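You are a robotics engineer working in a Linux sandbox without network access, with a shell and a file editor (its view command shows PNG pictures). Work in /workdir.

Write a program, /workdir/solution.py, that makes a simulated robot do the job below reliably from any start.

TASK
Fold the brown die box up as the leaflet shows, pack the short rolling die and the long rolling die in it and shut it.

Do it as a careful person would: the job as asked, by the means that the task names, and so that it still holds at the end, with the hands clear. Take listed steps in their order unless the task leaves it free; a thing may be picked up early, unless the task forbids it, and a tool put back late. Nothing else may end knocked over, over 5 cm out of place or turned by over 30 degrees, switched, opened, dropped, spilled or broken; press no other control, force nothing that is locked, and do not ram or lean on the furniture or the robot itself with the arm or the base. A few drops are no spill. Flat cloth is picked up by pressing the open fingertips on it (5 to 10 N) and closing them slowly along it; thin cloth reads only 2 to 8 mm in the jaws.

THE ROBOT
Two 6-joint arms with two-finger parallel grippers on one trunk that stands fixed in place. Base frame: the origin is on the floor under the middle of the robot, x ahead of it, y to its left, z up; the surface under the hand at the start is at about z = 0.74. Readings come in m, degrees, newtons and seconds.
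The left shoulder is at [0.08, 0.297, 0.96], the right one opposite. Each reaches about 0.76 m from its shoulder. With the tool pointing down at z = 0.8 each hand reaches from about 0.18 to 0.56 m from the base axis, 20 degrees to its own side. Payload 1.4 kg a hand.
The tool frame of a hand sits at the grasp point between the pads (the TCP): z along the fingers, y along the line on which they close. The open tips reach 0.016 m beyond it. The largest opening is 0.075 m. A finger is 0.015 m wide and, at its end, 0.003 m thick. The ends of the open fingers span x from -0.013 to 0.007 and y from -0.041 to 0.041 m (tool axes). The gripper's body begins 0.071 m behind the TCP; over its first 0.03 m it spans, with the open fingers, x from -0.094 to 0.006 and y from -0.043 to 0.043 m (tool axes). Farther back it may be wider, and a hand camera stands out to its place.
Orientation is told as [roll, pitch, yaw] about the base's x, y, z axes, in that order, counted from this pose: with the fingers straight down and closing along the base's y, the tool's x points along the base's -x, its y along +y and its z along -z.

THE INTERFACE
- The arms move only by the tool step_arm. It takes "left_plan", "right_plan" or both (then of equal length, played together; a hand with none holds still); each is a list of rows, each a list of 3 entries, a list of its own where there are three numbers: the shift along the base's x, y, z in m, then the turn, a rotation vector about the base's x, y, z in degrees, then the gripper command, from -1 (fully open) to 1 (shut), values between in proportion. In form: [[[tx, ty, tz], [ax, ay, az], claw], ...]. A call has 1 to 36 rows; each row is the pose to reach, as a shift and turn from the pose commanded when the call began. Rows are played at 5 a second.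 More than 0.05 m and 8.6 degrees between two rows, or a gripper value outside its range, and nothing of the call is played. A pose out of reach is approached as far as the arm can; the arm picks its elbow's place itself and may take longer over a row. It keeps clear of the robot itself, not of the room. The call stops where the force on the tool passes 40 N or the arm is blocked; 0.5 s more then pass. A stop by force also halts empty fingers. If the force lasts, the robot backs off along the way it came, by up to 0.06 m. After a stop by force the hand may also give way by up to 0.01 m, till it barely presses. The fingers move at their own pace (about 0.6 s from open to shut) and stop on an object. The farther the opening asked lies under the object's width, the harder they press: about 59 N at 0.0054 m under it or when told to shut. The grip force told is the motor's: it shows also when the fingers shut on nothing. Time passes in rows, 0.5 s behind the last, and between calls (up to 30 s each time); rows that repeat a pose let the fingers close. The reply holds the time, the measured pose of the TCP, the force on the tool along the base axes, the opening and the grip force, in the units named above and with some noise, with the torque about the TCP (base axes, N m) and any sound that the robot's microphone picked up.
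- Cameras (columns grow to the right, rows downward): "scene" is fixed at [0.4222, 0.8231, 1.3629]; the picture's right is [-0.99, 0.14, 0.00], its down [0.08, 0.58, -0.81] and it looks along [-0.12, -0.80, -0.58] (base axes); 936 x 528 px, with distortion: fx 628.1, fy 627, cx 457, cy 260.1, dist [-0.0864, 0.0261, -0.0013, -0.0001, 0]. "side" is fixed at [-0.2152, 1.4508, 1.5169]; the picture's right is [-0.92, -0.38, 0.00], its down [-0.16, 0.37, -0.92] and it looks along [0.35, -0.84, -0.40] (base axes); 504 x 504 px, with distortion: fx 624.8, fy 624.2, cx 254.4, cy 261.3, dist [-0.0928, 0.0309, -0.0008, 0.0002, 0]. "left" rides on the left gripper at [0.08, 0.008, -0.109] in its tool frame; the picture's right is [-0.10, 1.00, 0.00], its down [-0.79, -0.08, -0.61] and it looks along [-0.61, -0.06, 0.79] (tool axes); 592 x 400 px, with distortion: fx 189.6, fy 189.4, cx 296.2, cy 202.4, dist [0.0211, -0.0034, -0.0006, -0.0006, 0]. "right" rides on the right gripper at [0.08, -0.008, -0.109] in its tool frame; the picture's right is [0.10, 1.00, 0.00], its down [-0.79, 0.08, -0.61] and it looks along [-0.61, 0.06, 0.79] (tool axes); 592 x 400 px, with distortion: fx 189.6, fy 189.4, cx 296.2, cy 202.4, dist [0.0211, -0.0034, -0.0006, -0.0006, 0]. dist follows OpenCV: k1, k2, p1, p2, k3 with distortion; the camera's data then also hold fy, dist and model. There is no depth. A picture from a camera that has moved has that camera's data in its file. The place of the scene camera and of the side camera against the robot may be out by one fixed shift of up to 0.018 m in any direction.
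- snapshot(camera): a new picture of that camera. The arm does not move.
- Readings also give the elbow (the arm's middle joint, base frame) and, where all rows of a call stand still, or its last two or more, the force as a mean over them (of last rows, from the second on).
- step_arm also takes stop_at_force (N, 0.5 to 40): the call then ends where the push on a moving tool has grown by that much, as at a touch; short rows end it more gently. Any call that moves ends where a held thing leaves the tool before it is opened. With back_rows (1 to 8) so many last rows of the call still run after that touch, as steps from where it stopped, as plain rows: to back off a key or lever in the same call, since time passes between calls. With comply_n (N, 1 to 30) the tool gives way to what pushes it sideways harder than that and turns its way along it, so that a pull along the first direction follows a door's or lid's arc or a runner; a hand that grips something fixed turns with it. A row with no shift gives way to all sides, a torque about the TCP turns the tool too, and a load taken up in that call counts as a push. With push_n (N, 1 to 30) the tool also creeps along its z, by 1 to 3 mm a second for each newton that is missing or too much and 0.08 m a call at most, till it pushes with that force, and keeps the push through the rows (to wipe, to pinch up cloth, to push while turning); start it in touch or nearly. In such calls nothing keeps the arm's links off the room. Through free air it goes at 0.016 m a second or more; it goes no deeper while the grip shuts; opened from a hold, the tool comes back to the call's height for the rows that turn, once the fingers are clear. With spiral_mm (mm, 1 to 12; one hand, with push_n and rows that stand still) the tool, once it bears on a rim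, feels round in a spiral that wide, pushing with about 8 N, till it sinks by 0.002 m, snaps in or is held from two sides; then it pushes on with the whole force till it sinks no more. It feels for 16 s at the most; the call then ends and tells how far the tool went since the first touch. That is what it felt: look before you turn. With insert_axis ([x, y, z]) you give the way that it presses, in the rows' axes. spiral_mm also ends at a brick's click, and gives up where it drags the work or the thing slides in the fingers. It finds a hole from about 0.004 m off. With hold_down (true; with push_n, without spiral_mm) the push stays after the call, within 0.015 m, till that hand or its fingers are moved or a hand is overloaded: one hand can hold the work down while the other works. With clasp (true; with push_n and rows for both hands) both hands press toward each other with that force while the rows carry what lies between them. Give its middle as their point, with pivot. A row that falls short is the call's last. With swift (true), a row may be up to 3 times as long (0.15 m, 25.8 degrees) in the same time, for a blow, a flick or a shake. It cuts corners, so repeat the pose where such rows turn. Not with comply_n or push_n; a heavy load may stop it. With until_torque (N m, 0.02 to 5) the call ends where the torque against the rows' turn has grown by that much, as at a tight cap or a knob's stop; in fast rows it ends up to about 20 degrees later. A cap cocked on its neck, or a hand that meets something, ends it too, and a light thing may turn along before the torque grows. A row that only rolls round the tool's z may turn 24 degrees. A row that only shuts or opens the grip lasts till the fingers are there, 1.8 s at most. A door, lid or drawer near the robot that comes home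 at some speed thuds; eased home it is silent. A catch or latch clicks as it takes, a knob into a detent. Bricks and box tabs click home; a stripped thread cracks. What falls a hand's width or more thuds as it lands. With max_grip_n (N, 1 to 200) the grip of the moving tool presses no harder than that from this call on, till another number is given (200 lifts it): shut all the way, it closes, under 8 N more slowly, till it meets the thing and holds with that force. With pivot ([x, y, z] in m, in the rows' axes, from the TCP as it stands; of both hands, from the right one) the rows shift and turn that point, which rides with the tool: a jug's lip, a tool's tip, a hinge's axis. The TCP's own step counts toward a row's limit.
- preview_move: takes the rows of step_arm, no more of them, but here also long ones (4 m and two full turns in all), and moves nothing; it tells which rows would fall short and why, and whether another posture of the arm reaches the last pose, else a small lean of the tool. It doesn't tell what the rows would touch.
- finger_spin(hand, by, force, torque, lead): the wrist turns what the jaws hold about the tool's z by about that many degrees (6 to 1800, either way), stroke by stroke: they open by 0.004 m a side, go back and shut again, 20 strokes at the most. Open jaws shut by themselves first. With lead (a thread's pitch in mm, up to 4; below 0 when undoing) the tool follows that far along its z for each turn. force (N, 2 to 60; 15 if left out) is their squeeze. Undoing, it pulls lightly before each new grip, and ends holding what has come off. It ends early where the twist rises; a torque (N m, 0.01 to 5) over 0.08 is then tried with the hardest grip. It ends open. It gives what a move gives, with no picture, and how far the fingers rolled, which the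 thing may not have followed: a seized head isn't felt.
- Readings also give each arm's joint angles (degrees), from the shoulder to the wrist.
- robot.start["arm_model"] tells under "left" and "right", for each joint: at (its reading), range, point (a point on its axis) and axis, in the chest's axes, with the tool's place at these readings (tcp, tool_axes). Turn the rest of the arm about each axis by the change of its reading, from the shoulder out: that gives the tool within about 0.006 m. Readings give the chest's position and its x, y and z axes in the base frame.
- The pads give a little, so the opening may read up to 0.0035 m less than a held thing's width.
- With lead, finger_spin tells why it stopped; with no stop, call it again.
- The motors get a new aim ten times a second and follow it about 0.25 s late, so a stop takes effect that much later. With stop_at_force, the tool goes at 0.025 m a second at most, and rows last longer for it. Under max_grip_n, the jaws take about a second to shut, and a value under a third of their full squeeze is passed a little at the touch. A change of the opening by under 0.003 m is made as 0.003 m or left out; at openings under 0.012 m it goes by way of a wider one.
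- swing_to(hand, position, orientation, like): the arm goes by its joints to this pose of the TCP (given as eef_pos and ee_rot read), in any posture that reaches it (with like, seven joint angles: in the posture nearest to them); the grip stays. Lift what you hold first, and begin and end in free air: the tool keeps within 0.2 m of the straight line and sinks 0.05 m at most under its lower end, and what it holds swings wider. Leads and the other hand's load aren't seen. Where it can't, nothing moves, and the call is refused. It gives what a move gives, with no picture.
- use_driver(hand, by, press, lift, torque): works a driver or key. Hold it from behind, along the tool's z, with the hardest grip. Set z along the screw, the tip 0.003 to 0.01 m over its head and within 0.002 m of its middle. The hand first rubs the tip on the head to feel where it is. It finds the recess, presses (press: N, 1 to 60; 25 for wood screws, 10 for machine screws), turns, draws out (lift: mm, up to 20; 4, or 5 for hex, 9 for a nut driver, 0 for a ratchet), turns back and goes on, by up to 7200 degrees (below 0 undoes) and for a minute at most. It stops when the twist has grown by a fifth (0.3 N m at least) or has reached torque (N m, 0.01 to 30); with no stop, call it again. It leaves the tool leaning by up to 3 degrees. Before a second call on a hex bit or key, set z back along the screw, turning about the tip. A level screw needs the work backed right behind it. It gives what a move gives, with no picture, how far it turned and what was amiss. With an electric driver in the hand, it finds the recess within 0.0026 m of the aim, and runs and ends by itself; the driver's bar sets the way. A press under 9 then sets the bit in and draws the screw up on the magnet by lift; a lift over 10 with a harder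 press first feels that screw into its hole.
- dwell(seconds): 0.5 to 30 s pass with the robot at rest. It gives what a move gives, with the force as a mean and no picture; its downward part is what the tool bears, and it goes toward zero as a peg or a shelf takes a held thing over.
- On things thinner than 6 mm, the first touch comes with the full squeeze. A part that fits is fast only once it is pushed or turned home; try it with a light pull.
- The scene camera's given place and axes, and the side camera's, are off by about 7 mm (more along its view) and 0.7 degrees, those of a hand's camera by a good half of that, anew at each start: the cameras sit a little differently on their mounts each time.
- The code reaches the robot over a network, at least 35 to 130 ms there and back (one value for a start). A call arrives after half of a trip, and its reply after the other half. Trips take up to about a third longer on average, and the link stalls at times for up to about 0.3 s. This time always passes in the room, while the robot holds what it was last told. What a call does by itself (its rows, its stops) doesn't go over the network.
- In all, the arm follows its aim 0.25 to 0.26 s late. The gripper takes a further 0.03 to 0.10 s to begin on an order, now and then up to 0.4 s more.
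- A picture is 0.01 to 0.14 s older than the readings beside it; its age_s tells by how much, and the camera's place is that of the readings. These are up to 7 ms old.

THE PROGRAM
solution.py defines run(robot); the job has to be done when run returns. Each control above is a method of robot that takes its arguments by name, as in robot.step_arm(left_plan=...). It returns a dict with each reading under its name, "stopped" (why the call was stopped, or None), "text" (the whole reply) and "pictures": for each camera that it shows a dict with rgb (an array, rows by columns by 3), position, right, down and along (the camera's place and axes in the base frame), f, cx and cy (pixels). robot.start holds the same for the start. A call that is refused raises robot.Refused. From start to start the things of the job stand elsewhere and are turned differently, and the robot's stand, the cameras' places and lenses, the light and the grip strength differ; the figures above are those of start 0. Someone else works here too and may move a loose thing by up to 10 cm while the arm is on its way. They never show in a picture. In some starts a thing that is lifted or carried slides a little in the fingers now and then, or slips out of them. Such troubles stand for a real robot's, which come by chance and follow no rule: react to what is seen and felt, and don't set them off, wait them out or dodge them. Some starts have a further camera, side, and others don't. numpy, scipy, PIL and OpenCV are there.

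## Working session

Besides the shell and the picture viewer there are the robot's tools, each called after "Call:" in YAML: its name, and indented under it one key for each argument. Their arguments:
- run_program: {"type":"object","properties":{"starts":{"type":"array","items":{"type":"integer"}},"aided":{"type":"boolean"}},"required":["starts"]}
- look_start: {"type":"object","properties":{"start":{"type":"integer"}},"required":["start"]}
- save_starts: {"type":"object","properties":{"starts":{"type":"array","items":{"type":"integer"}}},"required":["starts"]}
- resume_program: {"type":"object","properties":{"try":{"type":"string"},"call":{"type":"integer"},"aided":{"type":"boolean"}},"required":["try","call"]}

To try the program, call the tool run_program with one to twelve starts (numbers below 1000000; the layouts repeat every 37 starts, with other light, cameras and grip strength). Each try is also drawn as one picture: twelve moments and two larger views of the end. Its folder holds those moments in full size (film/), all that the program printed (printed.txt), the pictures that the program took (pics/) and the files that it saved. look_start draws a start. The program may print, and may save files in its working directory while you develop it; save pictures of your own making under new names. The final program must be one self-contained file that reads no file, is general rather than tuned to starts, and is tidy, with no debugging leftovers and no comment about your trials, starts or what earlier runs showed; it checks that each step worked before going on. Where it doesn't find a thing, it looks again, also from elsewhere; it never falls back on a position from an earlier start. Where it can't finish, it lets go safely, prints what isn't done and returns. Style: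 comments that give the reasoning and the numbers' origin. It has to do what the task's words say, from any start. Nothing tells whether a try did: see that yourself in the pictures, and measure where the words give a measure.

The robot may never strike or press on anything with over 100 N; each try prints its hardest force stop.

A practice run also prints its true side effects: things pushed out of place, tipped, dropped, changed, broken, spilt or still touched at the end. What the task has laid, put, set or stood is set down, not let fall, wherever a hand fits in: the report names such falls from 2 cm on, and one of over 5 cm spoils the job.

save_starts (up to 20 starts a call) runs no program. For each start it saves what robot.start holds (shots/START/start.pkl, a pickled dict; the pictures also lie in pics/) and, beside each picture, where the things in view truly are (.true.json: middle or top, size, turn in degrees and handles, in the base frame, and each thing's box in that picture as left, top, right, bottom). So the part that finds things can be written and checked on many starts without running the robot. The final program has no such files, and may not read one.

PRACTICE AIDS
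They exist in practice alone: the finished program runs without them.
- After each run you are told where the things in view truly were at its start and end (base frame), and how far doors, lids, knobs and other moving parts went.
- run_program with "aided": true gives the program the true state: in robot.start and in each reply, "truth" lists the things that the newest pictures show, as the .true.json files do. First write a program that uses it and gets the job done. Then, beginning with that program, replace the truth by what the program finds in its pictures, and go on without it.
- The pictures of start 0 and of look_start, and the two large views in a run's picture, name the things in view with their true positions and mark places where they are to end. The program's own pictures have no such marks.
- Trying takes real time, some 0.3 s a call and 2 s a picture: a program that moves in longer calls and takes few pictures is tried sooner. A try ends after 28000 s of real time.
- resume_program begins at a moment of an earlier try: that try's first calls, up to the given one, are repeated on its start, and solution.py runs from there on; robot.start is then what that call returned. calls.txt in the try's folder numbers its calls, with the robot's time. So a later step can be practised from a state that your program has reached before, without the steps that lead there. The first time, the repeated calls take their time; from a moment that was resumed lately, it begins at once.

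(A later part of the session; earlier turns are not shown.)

```bash
cd /workdir; cat src/20_shapes.py src/30_sight.py src/40_eyes.py
```

```text
# -------------------------------------------------------------------- shapes

# The blank, measured flat: u runs from the middle of the base toward the lid,
# v to the left of that. The card is 3 mm thick and folds about its mid-plane.
CARD = 3.0
HALF_U, HALF_V = 56.5, 76.5     # the base, from its middle to its creases
WALL = 53.2                     # height of the walls, and half the length of a side
Panel = namedtuple("Panel", "parent crease way outlines")


def both_halves(*points):
    return list(points) + [(u, -v) for u, v in points]


def panels():
    """Each panel: what it hangs on, a point of its crease, the way it points when flat, convex outlines."""
    tabs = [[(u, s * v) for u in (-160, -168.5) for v in (26.5, 57.5)] for s in (1, -1)]
    wing = (114.5, 72), (118.6, 86.8), (130, 98.3), (145, 108.7), (163, 117.8), (186, 117.8), (204, 72)
    ear = (53.2, 79.5), (111.7, 79.5), (111.7, 118.4), (92, 127.7), (53.2, 127.8)
    table = {
        "base": Panel(None, None, None, [both_halves((-HALF_U, HALF_V), (HALF_U, HALF_V))]),
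        "front": Panel("base", (-HALF_U, 0), (-1, 0), [both_halves((-HALF_U, 78), (-109.7, 78))]),
        "top": Panel("front", (-109.7, 0), (-1, 0), [both_halves((-109.7, 74.5), (-116.5, 74.5))]),
        "inner": Panel("top", (-116.5, 0), (-1, 0), [both_halves((-116.5, 74.5), (-165.6, 70.8))] + tabs),
        "back": Panel("base", (HALF_U, 0), (1, 0), [both_halves((HALF_U, 76), (109.7, 76))]),
        "lid": Panel("back", (109.7, 0), (1, 0), [both_halves((109.7, 72), (212.5, 72))]),
        "flap": Panel("lid", (212.5, 0), (1, 0), [both_halves((212.5, 68.5), (256, 56.8))])}
    for name, s in SIDE.items():
        table[name + " side"] = Panel("base", (0, s * HALF_V), (0, s),
                                      [[(u, s * v) for u in (-WALL, WALL) for v in (HALF_V, HALF_V + WALL)]])
        table[name + " wing"] = Panel("lid", (0, s * 72), (0, s), [[(u, s * v) for u, v in wing]])
        for end, e in ("front", -1), ("back", 1):
            table["%s %s ear" % (name, end)] = Panel(name + " side", (e * WALL, 0), (e, 0),
                                                     [[(e * u, s * v) for u, v in ear]])
    return table


PANELS = panels()
SIDES = "left side", "right side"


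class Thing:
    """Something that stands on the table; `state` holds x, y, yaw and whatever else shapes it."""

    def __init__(self, **state):
        self.state = state

    @property
    def frame(self):
        return Frame(self.state["x"], self.state["y"], self.state["yaw"])

    def but(self, changes):
        other = copy.copy(self)
        other.state = {**self.state, **changes}
        return other

    def at(self, frame):
        return self.but({"x": frame.p[0], "y": frame.p[1], "yaw": frame.yaw})


class Box(Thing):
    """The blank in any state of folding: its state also holds each crease's angle (0: flat)."""

    def __init__(self, x, y, yaw):
        super().__init__(x=x, y=y, yaw=yaw, **{name: 0.0 for name in PANELS if name != "base"})

    def poses(self):
        """For each panel the turn and shift that take its flat (u, v, 0) into the room."""
        frame = self.frame
        poses = {"base": (frame.R, frame.world((0, 0, CARD / 2)))}
        for name, panel in list(PANELS.items())[1:]:
            R, t = poses[panel.parent]
            du, dv = panel.way
            folded = R @ (rot("x", dv * self.state[name]) if dv else rot("y", -du * self.state[name]))
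            poses[name] = folded, t + (R - folded) @ vec(*panel.crease, 0)
        return poses

    SLABS = [(name, np.array([(u, v, w) for u, v in outline for w in (-CARD / 2, CARD / 2)]))
             for name, panel in PANELS.items() for outline in panel.outlines]

    def solids(self):
        poses = self.poses()
        return [corners @ poses[name][0].T + poses[name][1] for name, corners in self.SLABS]

    def grip(self, name, point, way, camera, gap=0.0):
        """An aim with a finger on either face of a panel. The point (u, v, w) and the way that the fingers point
        are those of the flat blank; `camera` is 1 for the hand's camera to the left of that way, else -1."""
        R, t = self.poses()[name]
        z, x = rot("z", way)[:, 0], camera * rot("z", way)[:, 1]
        return Pose(t, R).aim(point, np.array([x, np.cross(z, x), z]).T, gap)


class Die(Thing):
    WIDTH, HEIGHT = 28.0, 16.0

    def __init__(self, x, y, yaw, length):
        super().__init__(x=x, y=y, yaw=yaw, length=length)

    def solids(self):
        return [self.frame.world([(u * self.state["length"] / 2, v * self.WIDTH / 2, w)
                                  for u in (-1, 1) for v in (-1, 1) for w in (0, self.HEIGHT)])]
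# --------------------------------------------------------------------- sight

class Picture:
    """One picture, sorted by colour into table, card and the rest."""

    def __init__(self, data):
        self.p = 1000 * np.array(data["position"])
        self.C = np.array([data["right"], data["down"], data["along"]]).T
        self.K = np.array([[data["f"], 0, data["cx"]], [0, data.get("fy", data["f"]), data["cy"]], [0, 0, 1]])
        self.dist = np.array(data.get("dist", np.zeros(5)), float)
        self.arm = self.q = self.plan = None
        rgb = data["rgb"].astype(np.float32)
        self.light = cv2.GaussianBlur(rgb[..., 1], (0, 0), 0.5)
        # Zero on card and on its dark cut edges alike, and linear, so that blur does not shift an edge.
        self.green = cv2.GaussianBlur(rgb[..., 1] - 0.87 * rgb[..., 0], (0, 0), 0.7)
        r, g, b = np.moveaxis(cv2.GaussianBlur(rgb, (0, 0), 0.9) + 1, 2, 0)
        hue, warmth = (g - r) / (g + r), (g - b) / (g + b)
        # The table's hue is about 0.2, that of grey things 0 and that of card -0.07; card lacks blue.
        self.table = ((hue > 0.1) & (warmth > -0.02) & (g > 30)).astype(np.float32)
        self.card = ((hue < -0.02) & (hue > -0.2) & (warmth > 0.06) & (warmth < 0.3) & (g > 40)).astype(np.float32)

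    def place(self, pose):
        (self.p, self.C), self.plan = pose, None

    def project(self, points, pose=None):
        p, C = pose or (self.p, self.C)
        d = (points - p) @ C
        x, y = np.moveaxis(np.clip(d[..., :2] / np.maximum(d[..., 2:], 1e-3), -2.2, 2.2), -1, 0)
        k1, k2, p1, p2, _ = self.dist
        r2 = x * x + y * y
        k = 1 + r2 * (k1 + r2 * k2)
        return np.stack([x * k + 2 * p1 * x * y + p2 * (r2 + 2 * x * x),
                         y * k + 2 * p2 * x * y + p1 * (r2 + 2 * y * y)], -1) * self.K.diagonal()[:2] + self.K[:2, 2]

    @staticmethod
    def sample(layer, pixels):
        return map_coordinates(layer, [pixels[..., 1], pixels[..., 0]], order=1, cval=0.0)

    def shadow(self, points):
        """Where the sight lines through these points meet the table."""
        drop = np.maximum(self.p[2] - points[..., 2:], 10)
        return self.p[:2] + (points[..., :2] - self.p[:2]) * (self.p[2] - TABLE) / drop

    def outline(self, thing, spacing=4.0):
        """Points where the thing should stand out against the table, as weights of its corners, and
        for each a direction along its edge that has the table on the right."""
        solids = thing.solids()
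        corners = np.vstack(solids)
        flat = self.shadow(corners)
        starts = np.cumsum([0] + [len(s) for s in solids])
        rings = [a + cv2.convexHull(flat[a:b].astype(np.float32), returnPoints=False).ravel()
                 for a, b in zip(starts, starts[1:])]
        first, second = np.concatenate(rings), np.concatenate([np.roll(ring, -1) for ring in rings])
        along = flat[second] - flat[first]
        out = along[:, ::-1] * [1, -1] / (np.linalg.norm(along, axis=1)[:, None] + 1e-9)
        counts = (np.linalg.norm(corners[second] - corners[first], axis=1) / spacing - 0.7).astype(int)
        edge = np.repeat(np.arange(len(first)), counts)
        t = np.concatenate([(np.arange(n) + 0.9) / (n + 0.8) for n in counts])
        weights = np.eye(len(corners))[first[edge]] * (1 - t)[:, None] + np.eye(len(corners))[second[edge]] * t[:, None]
        points, keep = weights @ corners, True
        for beyond in 0.3, 3, 6:
            probe = self.shadow(points) + beyond * out[edge]
            depth = probe @ out.T - (flat[first] * out).sum(1)
            keep &= np.maximum.reduceat(depth, np.cumsum([0] + [len(r) for r in rings[:-1]]), axis=1).min(1) > 0
        keep &= (points[:, 2] < self.p[2] - 30) & ((points - self.p) @ self.C[:, 2] > 40)
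        return weights[keep], (corners[second] - corners[first])[edge][keep]

    def edges(self, thing, reach):
        """Look up to `reach` pixels across the outline for the step into green.
        Gives corner weights, edge normals and the edge's pixels."""
        weights, along = self.outline(thing)
        points = weights @ np.vstack(thing.solids())
        pixels = self.project(points)
        tangent = self.project(points + 0.01 * along) - pixels
        normal = tangent[:, ::-1] * [-1, 1] / (np.linalg.norm(tangent, axis=1)[:, None] + 1e-9)
        offsets = np.arange(-reach - 1, reach + 1.1, 0.5)
        profile = self.sample(self.green, pixels[:, None] + offsets[:, None] * normal[:, None])
        slope = profile[:, 2:] - profile[:, :-2]
        i, k = np.arange(len(points)), slope[:, 1:-1].argmax(1) + 1
        a, b, c = slope[i, k - 1], slope[i, k], slope[i, k + 1]
        found = pixels + normal * (offsets[k + 1] + 0.25 * np.clip((a - c) / (a - 2 * b + c - 1e-9), -1, 1))[:, None]
        inside = ((pixels > 6) & (pixels < np.array(self.green.shape[::-1]) - 6)).all(1)
        good = (inside & (b >= np.maximum(a, c)) & (b > 0.15 * self.sample(self.green, found + 3 * normal))
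                & (self.sample(self.table, found + 2.5 * normal) > 0.7) & (self.sample(self.table, found + 4 * normal) > 0.7))
        good &= np.max([self.sample(self.card, found - d * normal) for d in (2, 3.5, 5, 7)], axis=0) > 0.7
        return weights[good], normal[good], found[good]

    def spread_out(self, layer, height=0.0, unseen=0.0):
        """A layer of the picture as it falls on the grid at this height over the table."""
        grid = GRID + vec(0, 0, height)
        pixels = self.project(grid).astype(np.float32)
        pixels[(grid - self.p) @ self.C[:, 2] < 20] = -9
        return cv2.remap(layer, pixels, None, cv2.INTER_LINEAR, borderValue=unseen)

    def from_above(self):
        """On the grid: 1 where card is seen, -1 where the table is, else 0."""
        if self.plan is None:
            self.plan = self.spread_out(self.card - self.table)
        return self.plan

    def stencil(self, thing):
        """The grid cells that the thing hides from this camera."""
        return cells(self.shadow(solid) for solid in thing.solids())

    def score(self, thing):
        return float(self.from_above()[self.stencil(thing) > 0].sum())

    def dies(self):
        """Oblongs of a die's size that are neither table nor card. A die's flanks mirror what it lies on,
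        so it is its top that shows."""
        steel = self.spread_out(1 - self.card - self.table, Die.HEIGHT, 1) > 0.5
        steel = cv2.morphologyEx(steel.astype(np.uint8), cv2.MORPH_OPEN, disc(5))
        count, blobs, sizes, _ = cv2.connectedComponentsWithStats(steel)
        found = []
        for i in range(1, count):
            area = sizes[i, cv2.CC_STAT_AREA] * CELL ** 2
            if 1100 < area < 4200:
                points = GRID[blobs == i][:, :2]
                variances, axes = np.linalg.eigh(np.cov(points.T))
                width, length = np.sqrt(12 * variances)
                if 22 < width < 45 and 52 < length < 105 and area > 0.93 * width * length:
                    found.append(Die(*points.mean(0), heading(axes[:, 1]), length))
        return found

    def tip_error(self):
        """Where the camera truly sits against the open fingertips, less where it is told to; None if unclear."""
        p, C = self.arm.mount
        tips, seen = vec((5, -39, 16), (5, 39, 16)), []    # the corners that the camera sees as their points
        across, down = np.arange(-14, 14, 0.25), np.arange(-14, 20, 0.25)
        for x, y in self.project(tips, (p, C)):
            patch = self.sample(self.light, np.stack(np.meshgrid(x + across, y + down), -1))
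            finger, ground = np.percentile(patch[-24:], 15), np.percentile(patch[:48], 30)
            _, blobs = cv2.connectedComponents((patch < (finger + ground) / 2).astype(np.uint8))
            if ground < 1.5 * finger or not blobs[-1].any():
                return None
            mask = blobs == np.bincount(blobs[-1][blobs[-1] > 0]).argmax()
            top = np.argmax(mask.sum(1) >= 4)
            if not 0 < top < len(down) - 8:
                return None
            seen.append((x + across[mask[top + 8]].mean(), y + down[top]))
        best = least_squares(lambda e: (self.project(tips, (p + e, C)) - seen).ravel(), np.zeros(3))
        return best.x if abs(best.fun).max() < 1.5 else None


CELL = 2.5
GRID = np.stack(np.broadcast_arrays(np.arange(-50, 1000, CELL), np.arange(-650, 750, CELL)[:, None], TABLE), -1)


def cells(outlines):
    """The grid cells inside any of these convex outlines."""
    mask = np.zeros(GRID.shape[:2], np.uint8)
    for outline in outlines:
        corners = np.clip((outline[:, :2] - GRID[0, 0, :2]) / CELL, -999, 999)
        cv2.fillConvexPoly(mask, cv2.convexHull((16 * corners).astype(np.int32)), 1, shift=4)
    return mask


def disc(radius):
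    return cv2.getStructuringElement(cv2.MORPH_ELLIPSE, (2 * int(radius / CELL) + 1,) * 2)


def distance_from(mask):
    """A function that tells how far a point is from the nearest cell of the mask."""
    distances = CELL * cv2.distanceTransform((mask == 0).astype(np.uint8), cv2.DIST_L2, 5)
    return lambda p: float(Picture.sample(distances, (p[None, :2] - GRID[0, 0, :2]) / CELL)[0])


def search(pictures, box, yaws, reach):
    """The place within `reach` mm, and the turn, at which the box covers the most card and the least table."""
    best, n = (-np.inf, box), int(reach / CELL)
    maps = [np.pad(picture.from_above(), n) for picture in pictures]
    for yaw in yaws:
        trial, scores = box.but({"yaw": yaw}), np.zeros((2 * n + 1,) * 2, np.float32)
        for picture, plan in zip(pictures, maps):
            mask = picture.stencil(trial).astype(np.float32)
            x, y, w, h = cv2.boundingRect(mask.astype(np.uint8))
            if w:
                scores += cv2.matchTemplate(plan[y:y + h + 2 * n, x:x + w + 2 * n], mask[y:y + h, x:x + w], cv2.TM_CCORR)
        _, score, _, (i, j) = cv2.minMaxLoc(scores)
        if score > best[0]:
            best = score, trial.but({"x": box.state["x"] + CELL * (i - n), "y": box.state["y"] + CELL * (j - n)})
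    return best[1]


Fit = namedtuple("Fit", "thing points share weight")
NOISE = 0.8     # pixels for each edge point: four times their scatter, since neighbours err together


def fit(pictures, thing, spread, slack, reaches=(10, 6, 4, 2, 2)):
    """Lay the thing's outline on the pictures' edges.

    spread: the entries of its state that may change, and by about how much. slack: how far each camera
    may be off (mm, degrees); the pictures' poses are corrected. The result holds the thing, the number
    of edge points that fit, their share of those found, and the information matrix."""
    names, n = list(spread), len(spread)
    prior = np.r_[list(spread.values()), np.tile(np.repeat(slack, 3), len(pictures))]
    starts = [(picture.p, picture.C) for picture in pictures]

    def unpack(x):
        return (thing.but({name: thing.state[name] + e for name, e in zip(names, x)}),
                [displaced(start, e) for start, e in zip(starts, x[n:].reshape(-1, 6))])

    def misses(x):
        trial, poses = unpack(x)
        corners = np.vstack(trial.solids())
        return np.concatenate([((picture.project(weights @ corners, pose) - found) * normal).sum(1)
                               for picture, pose, (weights, normal, found) in zip(pictures, poses, edges)])

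    x = np.zeros(len(prior))
    for reach in reaches:
        edges = [picture.edges(unpack(x)[0], reach) for picture in pictures]
        miss = misses(x)
        J = np.stack([(misses(x + 1e-3 * e) - miss) * 1e3 for e in np.eye(len(x))], 1)
        step, weight = 0, np.ones(len(miss))
        for _ in range(6):
            H = J.T * weight @ J / NOISE ** 2 + np.diag(prior ** -2.0)
            step = -np.linalg.solve(H, J.T * weight @ miss / NOISE ** 2 + x / prior ** 2)
            weight = 1 / (1 + (4 * (miss + J @ step) / reach) ** 2)
        x = x + step
        for picture, pose in zip(pictures, unpack(x)[1]):
            picture.place(pose)
    close = abs(misses(x)) < 0.9
    return Fit(unpack(x)[0], close.sum(), close.sum() / max(len(close), 1), H)


FOCUS = 150.0   # a camera's error is told for the point this far ahead of it: about where the fingertips are


def displaced(pose, error):
    p, C = pose
    turned = turn(error[3:]) @ C
    return p + error[:3] + FOCUS * (C - turned)[:, 2], turned


def displacement(pose, other):
    return np.r_[other[0] - pose[0] + FOCUS * (other[1] - pose[1])[:, 2], rotvec(other[1] @ pose[1].T)]
# ---------------------------------------------------------------------- eyes

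Sighting = namedtuple("Sighting", "arm q pose weight place")


class Eyes:
    """Takes pictures, and uses the flat blank as a target to learn how the arms and cameras truly sit."""

    def __init__(self, robot):
        self.robot = robot
        self.scene = np.zeros(6)    # the scene camera's error
        self.told = Picture(robot.link.start["pictures"]["scene"])
        self.told = self.told.p, self.told.C
        self.sightings = []         # camera poses in the blank's frame
        self.places = []            # where the blank lay for them: x, y, yaw

    def take(self, arm=None):
        """A picture from this arm's camera, else from the scene camera."""
        name = arm.name if arm else "scene"
        picture = Picture(self.robot.link.snapshot(camera=name)["pictures"][name])
        if arm:
            R = picture.C @ arm.mount[1].T
            picture.arm, picture.q = arm, arm.settled(joints(arm.side, picture.p - R @ arm.mount[0], R))
            arm.nudge = np.zeros(3)
            arm.renew()
        picture.place(self.pose(arm, picture.q))
        return picture

    def pose(self, arm, q):
        return arm.camera(q) if arm else displaced(self.told, self.scene)

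    def sight(self, picture, blank):
        """Note the camera's pose against the flat blank; False if the blank is not clearly seen."""
        arm = picture.arm
        error = picture.tip_error() if arm and arm.gap > OPEN - 1 else None
        if error is not None:
            arm.tip_errors.append(error)
        seen = search([picture], blank, blank.state["yaw"] + np.arange(-8, 9, 4), 70)
        result = fit([picture], seen, {}, (15, 4), (16, 10, 6, 4, 3, 2, 2))
        if result.points < 90 or result.share < 0.85:
            return False
        frame = seen.frame
        back = np.kron(np.eye(2), frame.R)
        self.sightings.append(Sighting(arm, picture.q, (frame.local(picture.p), frame.R.T @ picture.C),
                                       back.T @ result.weight @ back, len(self.places) - 1))
        return True

    def calibrate(self):
        """Find the joint zeros, shifts and skews that explain all sightings; gives the blank's last place."""
        arms = self.robot.arms
        whiten = []
        for s in self.sightings:
            # Besides the picture's own doubt, a hand is about 1.2 mm and 0.2 degrees off from pose to pose.
            scatter = np.repeat((1.2, 0.2) if s.arm else (0.2, 0.02), 3)
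            whiten.append(np.linalg.inv(np.linalg.cholesky(np.linalg.inv(s.weight) + np.diag(scatter ** 2))))

        def misses(x):
            self.scene, self.places = x[24:30], list(x[30:].reshape(-1, 3))
            out = [self.scene / np.repeat((12, 0.7), 3)]
            for arm, e in zip(arms, x[:24].reshape(2, 12)):
                arm.zero, arm.shift, arm.skew, arm.nudge = e[:6], e[6:9], e[9:], np.zeros(3)
                # The errors in the sizes that the robot's description gives: degrees in the wrist, yet only
                # some millimetres at the hand.
                home = joints(arm.side, vec(350, 250 * arm.side, 900), rpy())
                out += [arm.zero / vec(1, 1, 1, 2.5, 2.5, 2.5), arm.skew / 0.4,
                        (chain(arm.side, home + arm.zero)[2] + arm.shift - chain(arm.side, home)[2]) / 5]
            for s, W in zip(self.sightings, whiten):
                frame, (p, C) = Frame(*self.places[s.place]), self.pose(s.arm, s.q)
                out.append(W @ displacement(s.pose, (frame.local(p), frame.R.T @ C)))
            return np.concatenate(out)

        x = np.concatenate([np.r_[arm.zero, arm.shift, arm.skew] for arm in arms] + [self.scene] + self.places)
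        best = least_squares(misses, x + 1e-3, loss="soft_l1", f_scale=2, x_scale="jac", ftol=1e-4)
        misses(best.x)
        for arm in arms:
            arm.renew()
        return Box(*self.places[-1])
```

```bash
cd /workdir; cat src/50_bench.py src/60_prepare.py
```

```text
# ------------------------------------------------------- looking and holding

# Where both hands reach all round the box: its lid points to the left, its front wall to the right hand.
BENCH = Frame(390, 0, 90)


def spoke(side, angle):
    """The way that a panel points if it lay flat toward this side and is raised by the angle."""
    return vec(0, side * cos(angle), sin(angle))


class Handling(Robot):
    """Keeps track of the box, and holds and carries it."""

    def __init__(self, link):
        super().__init__(link)
        self.box = None
        self.holder = None      # the arm that keeps the box in place
        self.load = None        # the arm that carries a die, and the aim at which it took it

    @property
    def bench(self):
        """The box's frame, turned by quarter turns so that x points ahead and y to the left."""
        frame = self.box.frame
        return frame.sub(0, 0, -90 * round(frame.yaw / 90))

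    def angle(self, crease):
        return self.box.state[crease]

    def note(self, changes):
        self.box = self.box.but(changes)

    def look(self, *arms, bent=()):
        """Bring the box's place and the creases in `bent` up to date; gives how far the place was off.
        Creases that hang on each other are given together, as a tuple."""
        pictures = [self.eyes.take(arm) for arm in (*arms, None)]
        told, before = [(picture.p, picture.C) for picture in pictures], self.box.frame
        groups = [(group,) if isinstance(group, str) else group for group in bent]

        def score(box):
            return sum(picture.score(box) for picture in pictures)

        # Fitting edges only finds what is within some 10 mm. Anything further off has to show in the areas,
        # by more cells than blur and shade account for.
        box = self.box
        for reach, turns in (130, np.arange(-45, 46, 5)), (25, np.arange(-4, 5, 2)):
            trial = search(pictures, box, box.state["yaw"] + turns, reach)
            box = trial if score(trial) > 1.06 * score(box) else box
        for group in groups:
            trial = max((box.but(dict(zip(group, angles)))
                         for angles in itertools.product(range(0, 111, 10), repeat=len(group))), key=score)
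            box = trial if score(trial) > score(box) + 120 else box
        free = {"x": 6, "y": 6, "yaw": 2, **{name: 10 for group in groups for name in group}}
        result = fit(pictures, box, {**{name: 1.5 for name in box.state}, **free}, (1.5, 0.25), (14, 10, 6, 4, 2, 2))
        expect(result.points > 60 and result.share > 0.6, "the box is not seen clearly")
        self.note({name: result.thing.state[name] for name in free})
        for picture, pose in zip(pictures[:-1], told):
            picture.arm.nudge = displacement(pose, (picture.p, picture.C))[:3]
            picture.arm.renew()
        return apart(self.box.frame, before) + 2 * abs(wrap(self.box.state["yaw"] - before.yaw))

    def approach(self, goals, height=90, bent=()):
        """Bring hands near the box and look; if it is no longer where it was, follow it.
        goals: a function that gives (arm, aim) pairs for the box as it then stands."""
        for _ in range(3):
            moves = goals()
            self.travel(*moves, height=height)
            if self.look(*[arm for arm, _ in moves], bent=bent) < 25:
                return
        raise Trouble("the box does not stay in its place")

    def overhead(self):
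        """A height at which the fingertips pass over the box, or over the dies if it is flat."""
        return max(90, np.vstack(self.box.solids())[:, 2].max() - TABLE + 40)

    def withdraw(self, *arms):
        away = [(arm, arm.rest) for arm in arms if apart(arm.aim, arm.rest) > 20]
        if away:
            self.travel(*away, height=self.overhead() if self.box else 200)

    def pressing(self, x, y, roll):
        """Shut fingertips on the base. 22 N give it some 8 N of friction on the table, more than any fold needs."""
        return self.bench.aim((x, y, CARD), rpy(roll), force=(0, 0, -22))

    def press(self, arm, aim):
        self.move((arm, up(aim, max(10, arm.aim.p[2] - aim.p[2])), up(aim, 10), up(aim, 0), aim), step=12)
        self.holder = arm

    def release(self):
        """The hand that holds the box lets go and rises clear of the walls."""
        arm, self.holder = self.holder, None
        if arm is not None and arm.gap < 1:
            self.move((arm, up(arm.aim, 0), up(arm.aim, 8), drawn(arm.aim, 100)), step=15)
        elif arm is not None:
            loose = up(arm.aim, 0)._replace(gap=30)
            self.move((arm, up(arm.aim, 0), loose, loose, up(drawn(loose, 50), 10)), step=10)

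    def clamp(self, arm, *aims, thick=CARD, step=12):
        """Go through the aims and shut the fingers on card at the last. The pads give about 1 mm."""
        shut = aims[-1]._replace(gap=0)
        self.move((arm, *aims, shut, shut), step=step)
        self.check_grip(arm, thick)

    @staticmethod
    def check_grip(arm, thick=CARD):
        expect(thick - 2.2 < arm.gap < thick + 2, "the %s hand holds %.1f mm, not %.0f" % (arm.name, arm.gap, thick))

    def clamp_side(self, arm):
        """Take the side that ends up far from the robot, leaning the tool the way that the arm reaches."""
        def at(depth):
            return self.box.grip("right side", (10 * arm.side, -HALF_V - WALL + depth, 0),
                                 90 + 25 * arm.side, -arm.side, 40)

        self.approach(lambda: [(arm, up(at(26), 72))], bent=SIDES)
        self.clamp(arm, up(at(26), 45), at(26))
        self.holder = arm

    def clamp_front(self):
        """The right hand takes the locked front wall, which is stiff enough to steer the whole box by."""
        def at(depth):
            return self.box.grip("front", (-HALF_U - WALL + depth, 5, 3.4), -18, 1, 35)

        if self.holder is not self.right:
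            self.approach(lambda: [(self.right, at(-35))], height=self.overhead())
            self.clamp(self.right, at(-20), at(32), thick=9.8, step=10)
            self.move((self.right, self.right.aim._replace(force=vec(0, 0, -6))))
            self.release()
            self.holder = self.right
            self.withdraw(self.left)

    def carry(self, goal):
        """The hand that has the box clamped takes it there, just off the table."""
        arm, start, gap = self.holder, self.box.frame, self.holder.gap
        self.move((arm, *[up(start.ride(arm.aim, frame), 2) for frame in start.toward(goal, 12)],
                   start.ride(arm.aim, goal)), step=12)
        self.box = self.box.at(goal)
        expect(abs(arm.gap - gap) < 1.2, "the box has slipped from the fingers")

    def lay(self, arm, aim):
        """Set down the die in this hand. A hard grip springs wide open, so it is eased first."""
        loose = aim._replace(gap=Die.WIDTH + 5)
        self.move((arm, up(aim, 6), aim), step=8)
        self.move((arm, aim), max_grip_n=6)
        self.move((arm, loose, loose, up(loose, 20), up(loose, 70)), step=8)
        self.move((arm, arm.aim), max_grip_n=200)
        self.load = None

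    def back_off(self):
        """Let go of everything and bring the hands to rest, from wherever a failed step has left them."""
        def free(arm):
            if self.load and self.load[0] is arm and abs(arm.gap - Die.WIDTH) < 5:
                self.travel((arm, up(self.load[1], 30)), height=self.overhead())
                self.lay(*self.load)
            elif arm is self.holder:
                self.release()
            else:
                loose = up(arm.aim, 0)._replace(gap=max(arm.aim.gap, 25 * (arm.gap > 1)))
                self.move((arm, loose, loose, drawn(loose, 50)), step=12)

        def rise(arm):
            self.move((arm, arm.raised(arm.aim, self.overhead() if self.box else 200)))

        def rest(arm):
            if arm.lost:
                self.regain(arm)
            self.withdraw(arm)

        for arm in sorted(self.arms, key=lambda arm: arm is self.holder):
            for part in free, rise, rest:
                try:
                    part(arm)
                except Trouble as trouble:
                    print("While backing off:", trouble)
        self.holder = self.load = None
# ------------------------------------------------------------ making ready

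# Views of the flat blank for each hand: from its middle ahead and to the hand's own side, height, roll, pitch, yaw.
# They turn every joint well each way; the second lot lies near the poses in which the hands will fold.
FIRST_VIEWS = (-20, 40, 150, -15, -10, 20), (0, 0, 120, 0, -30, -75), (20, 20, 130, 15, 0, -25)
SECOND_VIEWS = (0, 90, 110, -30, 0, 0), (-40, 20, 110, 10, -15, -100), (-80, -30, 130, 0, -35, -45), (20, 40, 100, 25, 0, 0)
# Where the box stands for each fold of the left hand: in its reach, clear of the other arm and of the trunk.
STANDS = {"ears": Frame(403, 0, 104), "back": Frame(390, 0, 95), "flap": Frame(390, 0, 100),
          "left wing": Frame(450, 30, 110), "right wing": Frame(410, 20, 125)}


class Preparing(Handling):
    """Finds the things, calibrates, clears the bench and lays the blank straight."""

    def __init__(self, link):
        super().__init__(link)
        self.dies = []          # the short one first
        self.packed = []
        self.free = None        # the cells in which the table is known to be bare
        self.place = None       # where the blank is to lie while its sides are folded

    def find_blank(self):
        """Gives the pictures that it took."""
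        self.withdraw(*self.arms)
        pictures = [self.eyes.take(arm) for arm in (*self.arms, None)]
        self.box = search(pictures, Box(420, 50, 0), np.arange(0, 360, 6), 300)
        expect(max(picture.score(self.box) / (picture.stencil(self.box).sum() + 1) for picture in pictures) > 0.45,
               "the blank is not seen")
        return pictures

    def survey(self, views):
        """Calibrate on the blank where it lies; gives the pictures, with their cameras' corrected poses."""
        eyes, known = self.eyes, len(self.eyes.sightings)
        pictures = self.find_blank()
        blank, middle, first = self.box, self.box.frame.world((40, 0, 0)), pictures[-1]
        eyes.places.append(vec(*(blank.state[name] for name in ("x", "y", "yaw"))))
        for arm in self.arms:
            k = arm.side
            for ahead, aside, height, roll, pitch, yaw in views:
                # Not so far that the hand could meet what stands behind the blank, and nearer if out of reach.
                wanted, near = vec(min(middle[0] + ahead, 440), k * max(k * middle[1] + aside, -60), height), vec(330, 200 * k, height)
                aims = [ROOM.aim(wanted + t * (near - wanted), rpy(k * roll, pitch, k * yaw), OPEN) for t in np.linspace(0, 1, 11)]
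                aim = next((aim for aim in aims if arm.suits(aim, 8)), None)
                if aim is not None:
                    self.travel((arm, aim))
                    pictures.append(eyes.take(arm))
            self.withdraw(arm)
        pictures.append(eyes.take())
        before, after = (search([picture], blank, blank.state["yaw"] + np.arange(-30, 31, 2), 130).frame
                         for picture in (first, pictures[-1]))
        expect(apart(before, after) < 7 and abs(before.yaw - after.yaw) < 3, "the blank has been moved")
        seen = [picture.arm for picture in pictures[3:] if eyes.sight(picture, blank)]
        if min(map(seen.count, self.arms)) < 2:
            del eyes.sightings[known:]
            raise Trouble("the hands' cameras do not see the blank clearly")
        self.box = eyes.calibrate()
        for picture in pictures:
            picture.place(eyes.pose(picture.arm, picture.q))
        return pictures

    def take_stock(self):
        """Find the blank, the dies and the bare table, and choose where to work."""
        pictures = self.survey(FIRST_VIEWS)
        for more in self.sweep():
            pictures += more
            found = [die for picture in pictures for die in picture.dies() if self.within_bounds(die)]
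            groups = sorted(([other for other in found if apart(other.frame, die.frame) < 25] for die in found), key=len)
            groups = groups[-1:] + [group for group in groups if apart(group[0].frame, groups[-1][0].frame) > 55][-1:]
            if len(groups) == 2 and len(groups[1]) > 1:
                break
        expect(len(groups) == 2, "two dies are not seen")
        self.dies = sorted((sorted(group, key=lambda die: die.state["length"])[len(group) // 2] for group in groups),
                           key=lambda die: die.state["length"])
        # The leaflet shows boxes too, so only green counts as bare, and what the blank and the dies cover.
        bare = np.max([picture.spread_out(picture.table) > 0.5 for picture in pictures], axis=0).astype(np.uint8)
        bare |= cv2.dilate(cells(solid for thing in (self.box, *self.dies) for solid in thing.solids()), disc(20))
        self.free = cv2.morphologyEx(bare, cv2.MORPH_CLOSE, disc(15))
        self.place = self.choose_place()

    @staticmethod
    def within_bounds(die):
        return 150 < die.state["x"] < 750 and abs(die.state["y"]) < 580

    def sweep(self):
        """Yields more and more pictures of the table, from other places each time."""
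        yield []
        for x, y, yaw in (360, 150, -30), (380, 400, 20), (280, 250, 80):
            for arm in self.arms:
                self.travel((arm, ROOM.aim((x, y * arm.side, 200), rpy(0, -10, yaw * arm.side), OPEN)), height=200)
                picture = self.eyes.take(arm)
                self.withdraw(arm)
                yield [picture]

    def choose_place(self):
        """The lid points ahead or at the robot, so that each side lies under one hand. The blank keeps off what
        stands on the table, and may hang over the near edge as long as its middle is borne."""
        def cost(place):
            blank = self.box.at(place)
            standing = cv2.dilate(cells(blank.solids()), disc(25)) & (GRID[..., 0] > 480)
            borne = cells([place.world([(u, v, 0) for u in (-HALF_U, HALF_U) for v in (-150, 150)])])
            return (((standing | borne) > self.free).sum() + apart(place, Frame(395, 40, 0))
                    + 10 * max(0, abs(wrap(place.yaw - self.box.state["yaw"])) - 90))

        return min((Frame(x, y, yaw) for x in (380, 395, 410) for y in (40, 60, 80) for yaw in (0, 180)), key=cost)

    @staticmethod
    def over(frame, lean):
        """The aim to take or leave a die. The tool leans only about the line on which the fingers close."""
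        return frame.aim((0, 0, 6), rpy(0, -lean), OPEN)

    @staticmethod
    def reaches(arm, aim):
        return arm.suits(aim) and arm.suits(up(aim, 70))

    def grasp(self, arm, frame):
        """The most upright aim that takes a die across its width, and its lean; None if there is none in reach."""
        out = heading(frame.p - arm.base)
        turns = sorted((frame, frame.sub(0, 0, 180)), key=lambda turned: abs(wrap(turned.yaw - out)))
        return next(((self.over(turned, lean), lean) for lean in (0, 10, -10, 20, -20, 30, -30, 40) for turned in turns
                     if self.reaches(arm, self.over(turned, lean))), None)

    def follow(self, die, arm):
        """Find the die again, by this hand's camera if it can; gives how far it is from where it was."""
        def looks():
            yield [self.eyes.take(arm)]
            self.withdraw(arm)
            yield [self.eyes.take(camera) for camera in (*self.arms, None)]
            yield from self.sweep()

        for pictures in looks():
            found = [seen for picture in pictures for seen in picture.dies() if self.within_bounds(seen)
                     and all(other is die or apart(seen.frame, other.frame) > 25 for other in self.dies)]
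            if found:
                seen, before = min(found, key=lambda seen: apart(seen.frame, die.frame)), die.frame
                die.state = die.at(seen.frame).state
                return apart(seen.frame, before) + abs(wrap(2 * (seen.state["yaw"] - before.yaw))) / 2
        raise Trouble("a die is not seen")

    def pick(self, die):
        """Look at the die from close by, take it and lift it; gives the arm and the tool's lean."""
        def plan():
            """Where no grasp is in reach, the aim is a fingertip on the die's top, to draw it nearer."""
            arm = self.left if die.state["y"] > 0 else self.right
            touch = ROOM.aim((*die.frame.p[:2], Die.HEIGHT), rpy(0, -40, heading(die.frame.p - arm.base)), OPEN)
            return arm, *(self.grasp(arm, die.frame) or (touch, None))

        for _ in range(6):
            arm, aim, lean = plan()
            self.withdraw(self.other(arm))
            hover = arm.raised(up(aim, 60), 0)
            self.travel((arm, hover), height=self.overhead() if apart(arm.aim, hover) > 130 else 60)
            if self.follow(die, arm) > 20 or apart(arm.aim, hover) > 20 or plan()[0] is not arm:
                continue
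            arm, aim, lean = plan()
            if lean is not None:
                self.travel((arm, up(aim, 40)._replace(gap=55)), height=45)
                self.clamp(arm, aim._replace(gap=55), thick=Die.WIDTH + 0.5)
                self.load = arm, arm.aim
                self.move((arm, up(arm.aim, 30)), step=10)
                self.check_grip(arm, Die.WIDTH + 0.5)
                return arm, lean
            # A fingertip grips steel better than the table does.
            way, touch = rot("z", heading(arm.base - aim.p))[:, 0], aim._replace(gap=0)
            pull = touch._replace(p=touch.p + 80 * way, force=4 * way - vec(0, 0, 8))
            self.move((arm, up(touch, 30), touch, touch._replace(force=vec(0, 0, -8)), pull._replace(p=touch.p), pull,
                       up(pull, 0), up(pull, 50)), step=8)
            die.state = die.at(Frame(*pull.p[:2], die.state["yaw"])).state
        raise Trouble("a die cannot be taken")

    def clear_away(self, index):
        """Move a die aside if the blank or a hand will sweep over it."""
        die, other = self.dies[index], self.dies[1 - index]
        frames = self.box.frame.toward(self.place, 8) + self.place.toward(BENCH, 10) + list(STANDS.values())
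        # The hands come down to the table ahead of the front wall and behind the flap.
        hands = BENCH.world([(u, v, 0) for u in (-270, 360) for v in (-100, 90)])
        clearance = distance_from(cells([hands] + [solid for frame in frames for solid in self.box.at(frame).solids()]))
        room = distance_from(self.free == 0)
        if clearance(die.frame.p) > 55:
            return
        arm, lean = self.pick(die)

        def merit(spot):
            # A die's corners lie 42 mm from its middle, and the gripper's body juts out 94 mm ahead of it.
            margin = min(clearance(spot.p) - 60, room(spot.p) - 60, room(spot.p + vec(70, 0, 0)) - 50,
                         apart(spot, other.frame) - 110, 10)
            return margin - 0.03 * apart(spot, Frame(340, 420 * arm.side, 0))

        spots = sorted((Frame(x, y * arm.side, 0) for x in range(260, 561, 20) for y in range(100, 521, 20)), key=merit)
        spot = next(spot for spot in spots[::-1] if all(self.reaches(arm, self.over(spot, a)) for a in (0, lean)))
        aim = self.over(spot, lean)._replace(gap=0)
        self.travel((arm, up(aim, 25)), height=35)
        self.check_grip(arm, Die.WIDTH + 0.5)
        self.lay(arm, aim)
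        die.state = die.at(spot).state

    def straighten(self):
        """Drag the blank to its place with a fingertip of each hand, and calibrate there."""
        for _ in range(4):
            self.withdraw(*self.arms)
            self.look(*self.arms)
            start, swing = self.box.frame, wrap(self.place.yaw - self.box.state["yaw"])
            if apart(start, self.place) < 25 and abs(swing) < 12:
                self.survey(SECOND_VIEWS)
                return
            # The arms' give takes up about 8 degrees of the turn.
            goal, rows = self.place.sub(0, 0, np.clip(swing, -8, 8)), {}
            for arm in self.arms:
                # Half way through the turn the fingertips are abreast. Card slides on the table at 0.45 of the push.
                spot = rot("z", -start.yaw - swing / 2) @ vec(0, 90 * arm.side, CARD)
                points = np.array([frame.world(spot) for frame in start.toward(goal, 12)])
                rows[arm] = [arm.raised(Aim(p, rpy(-10 * arm.side), 0, None), 0)._replace(
                    force=8 * (0.45 * way / np.linalg.norm(way) - vec(0, 0, 1)))
                    for p, way in zip(points, np.gradient(points, axis=0))]
            self.travel(*[(arm, arm.raised(up(aims[0], 40), 0)) for arm, aims in rows.items()])
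            down = vec(0, 0, -8)
            self.move(*[(arm, up(aims[0], 0), aims[0]._replace(force=down), *aims, aims[-1]._replace(force=down),
                         up(aims[-1], 0), up(aims[-1], 40)) for arm, aims in rows.items()], step=8)
            self.box = self.box.at(self.place)
        raise Trouble("the blank does not follow the fingertips")
```

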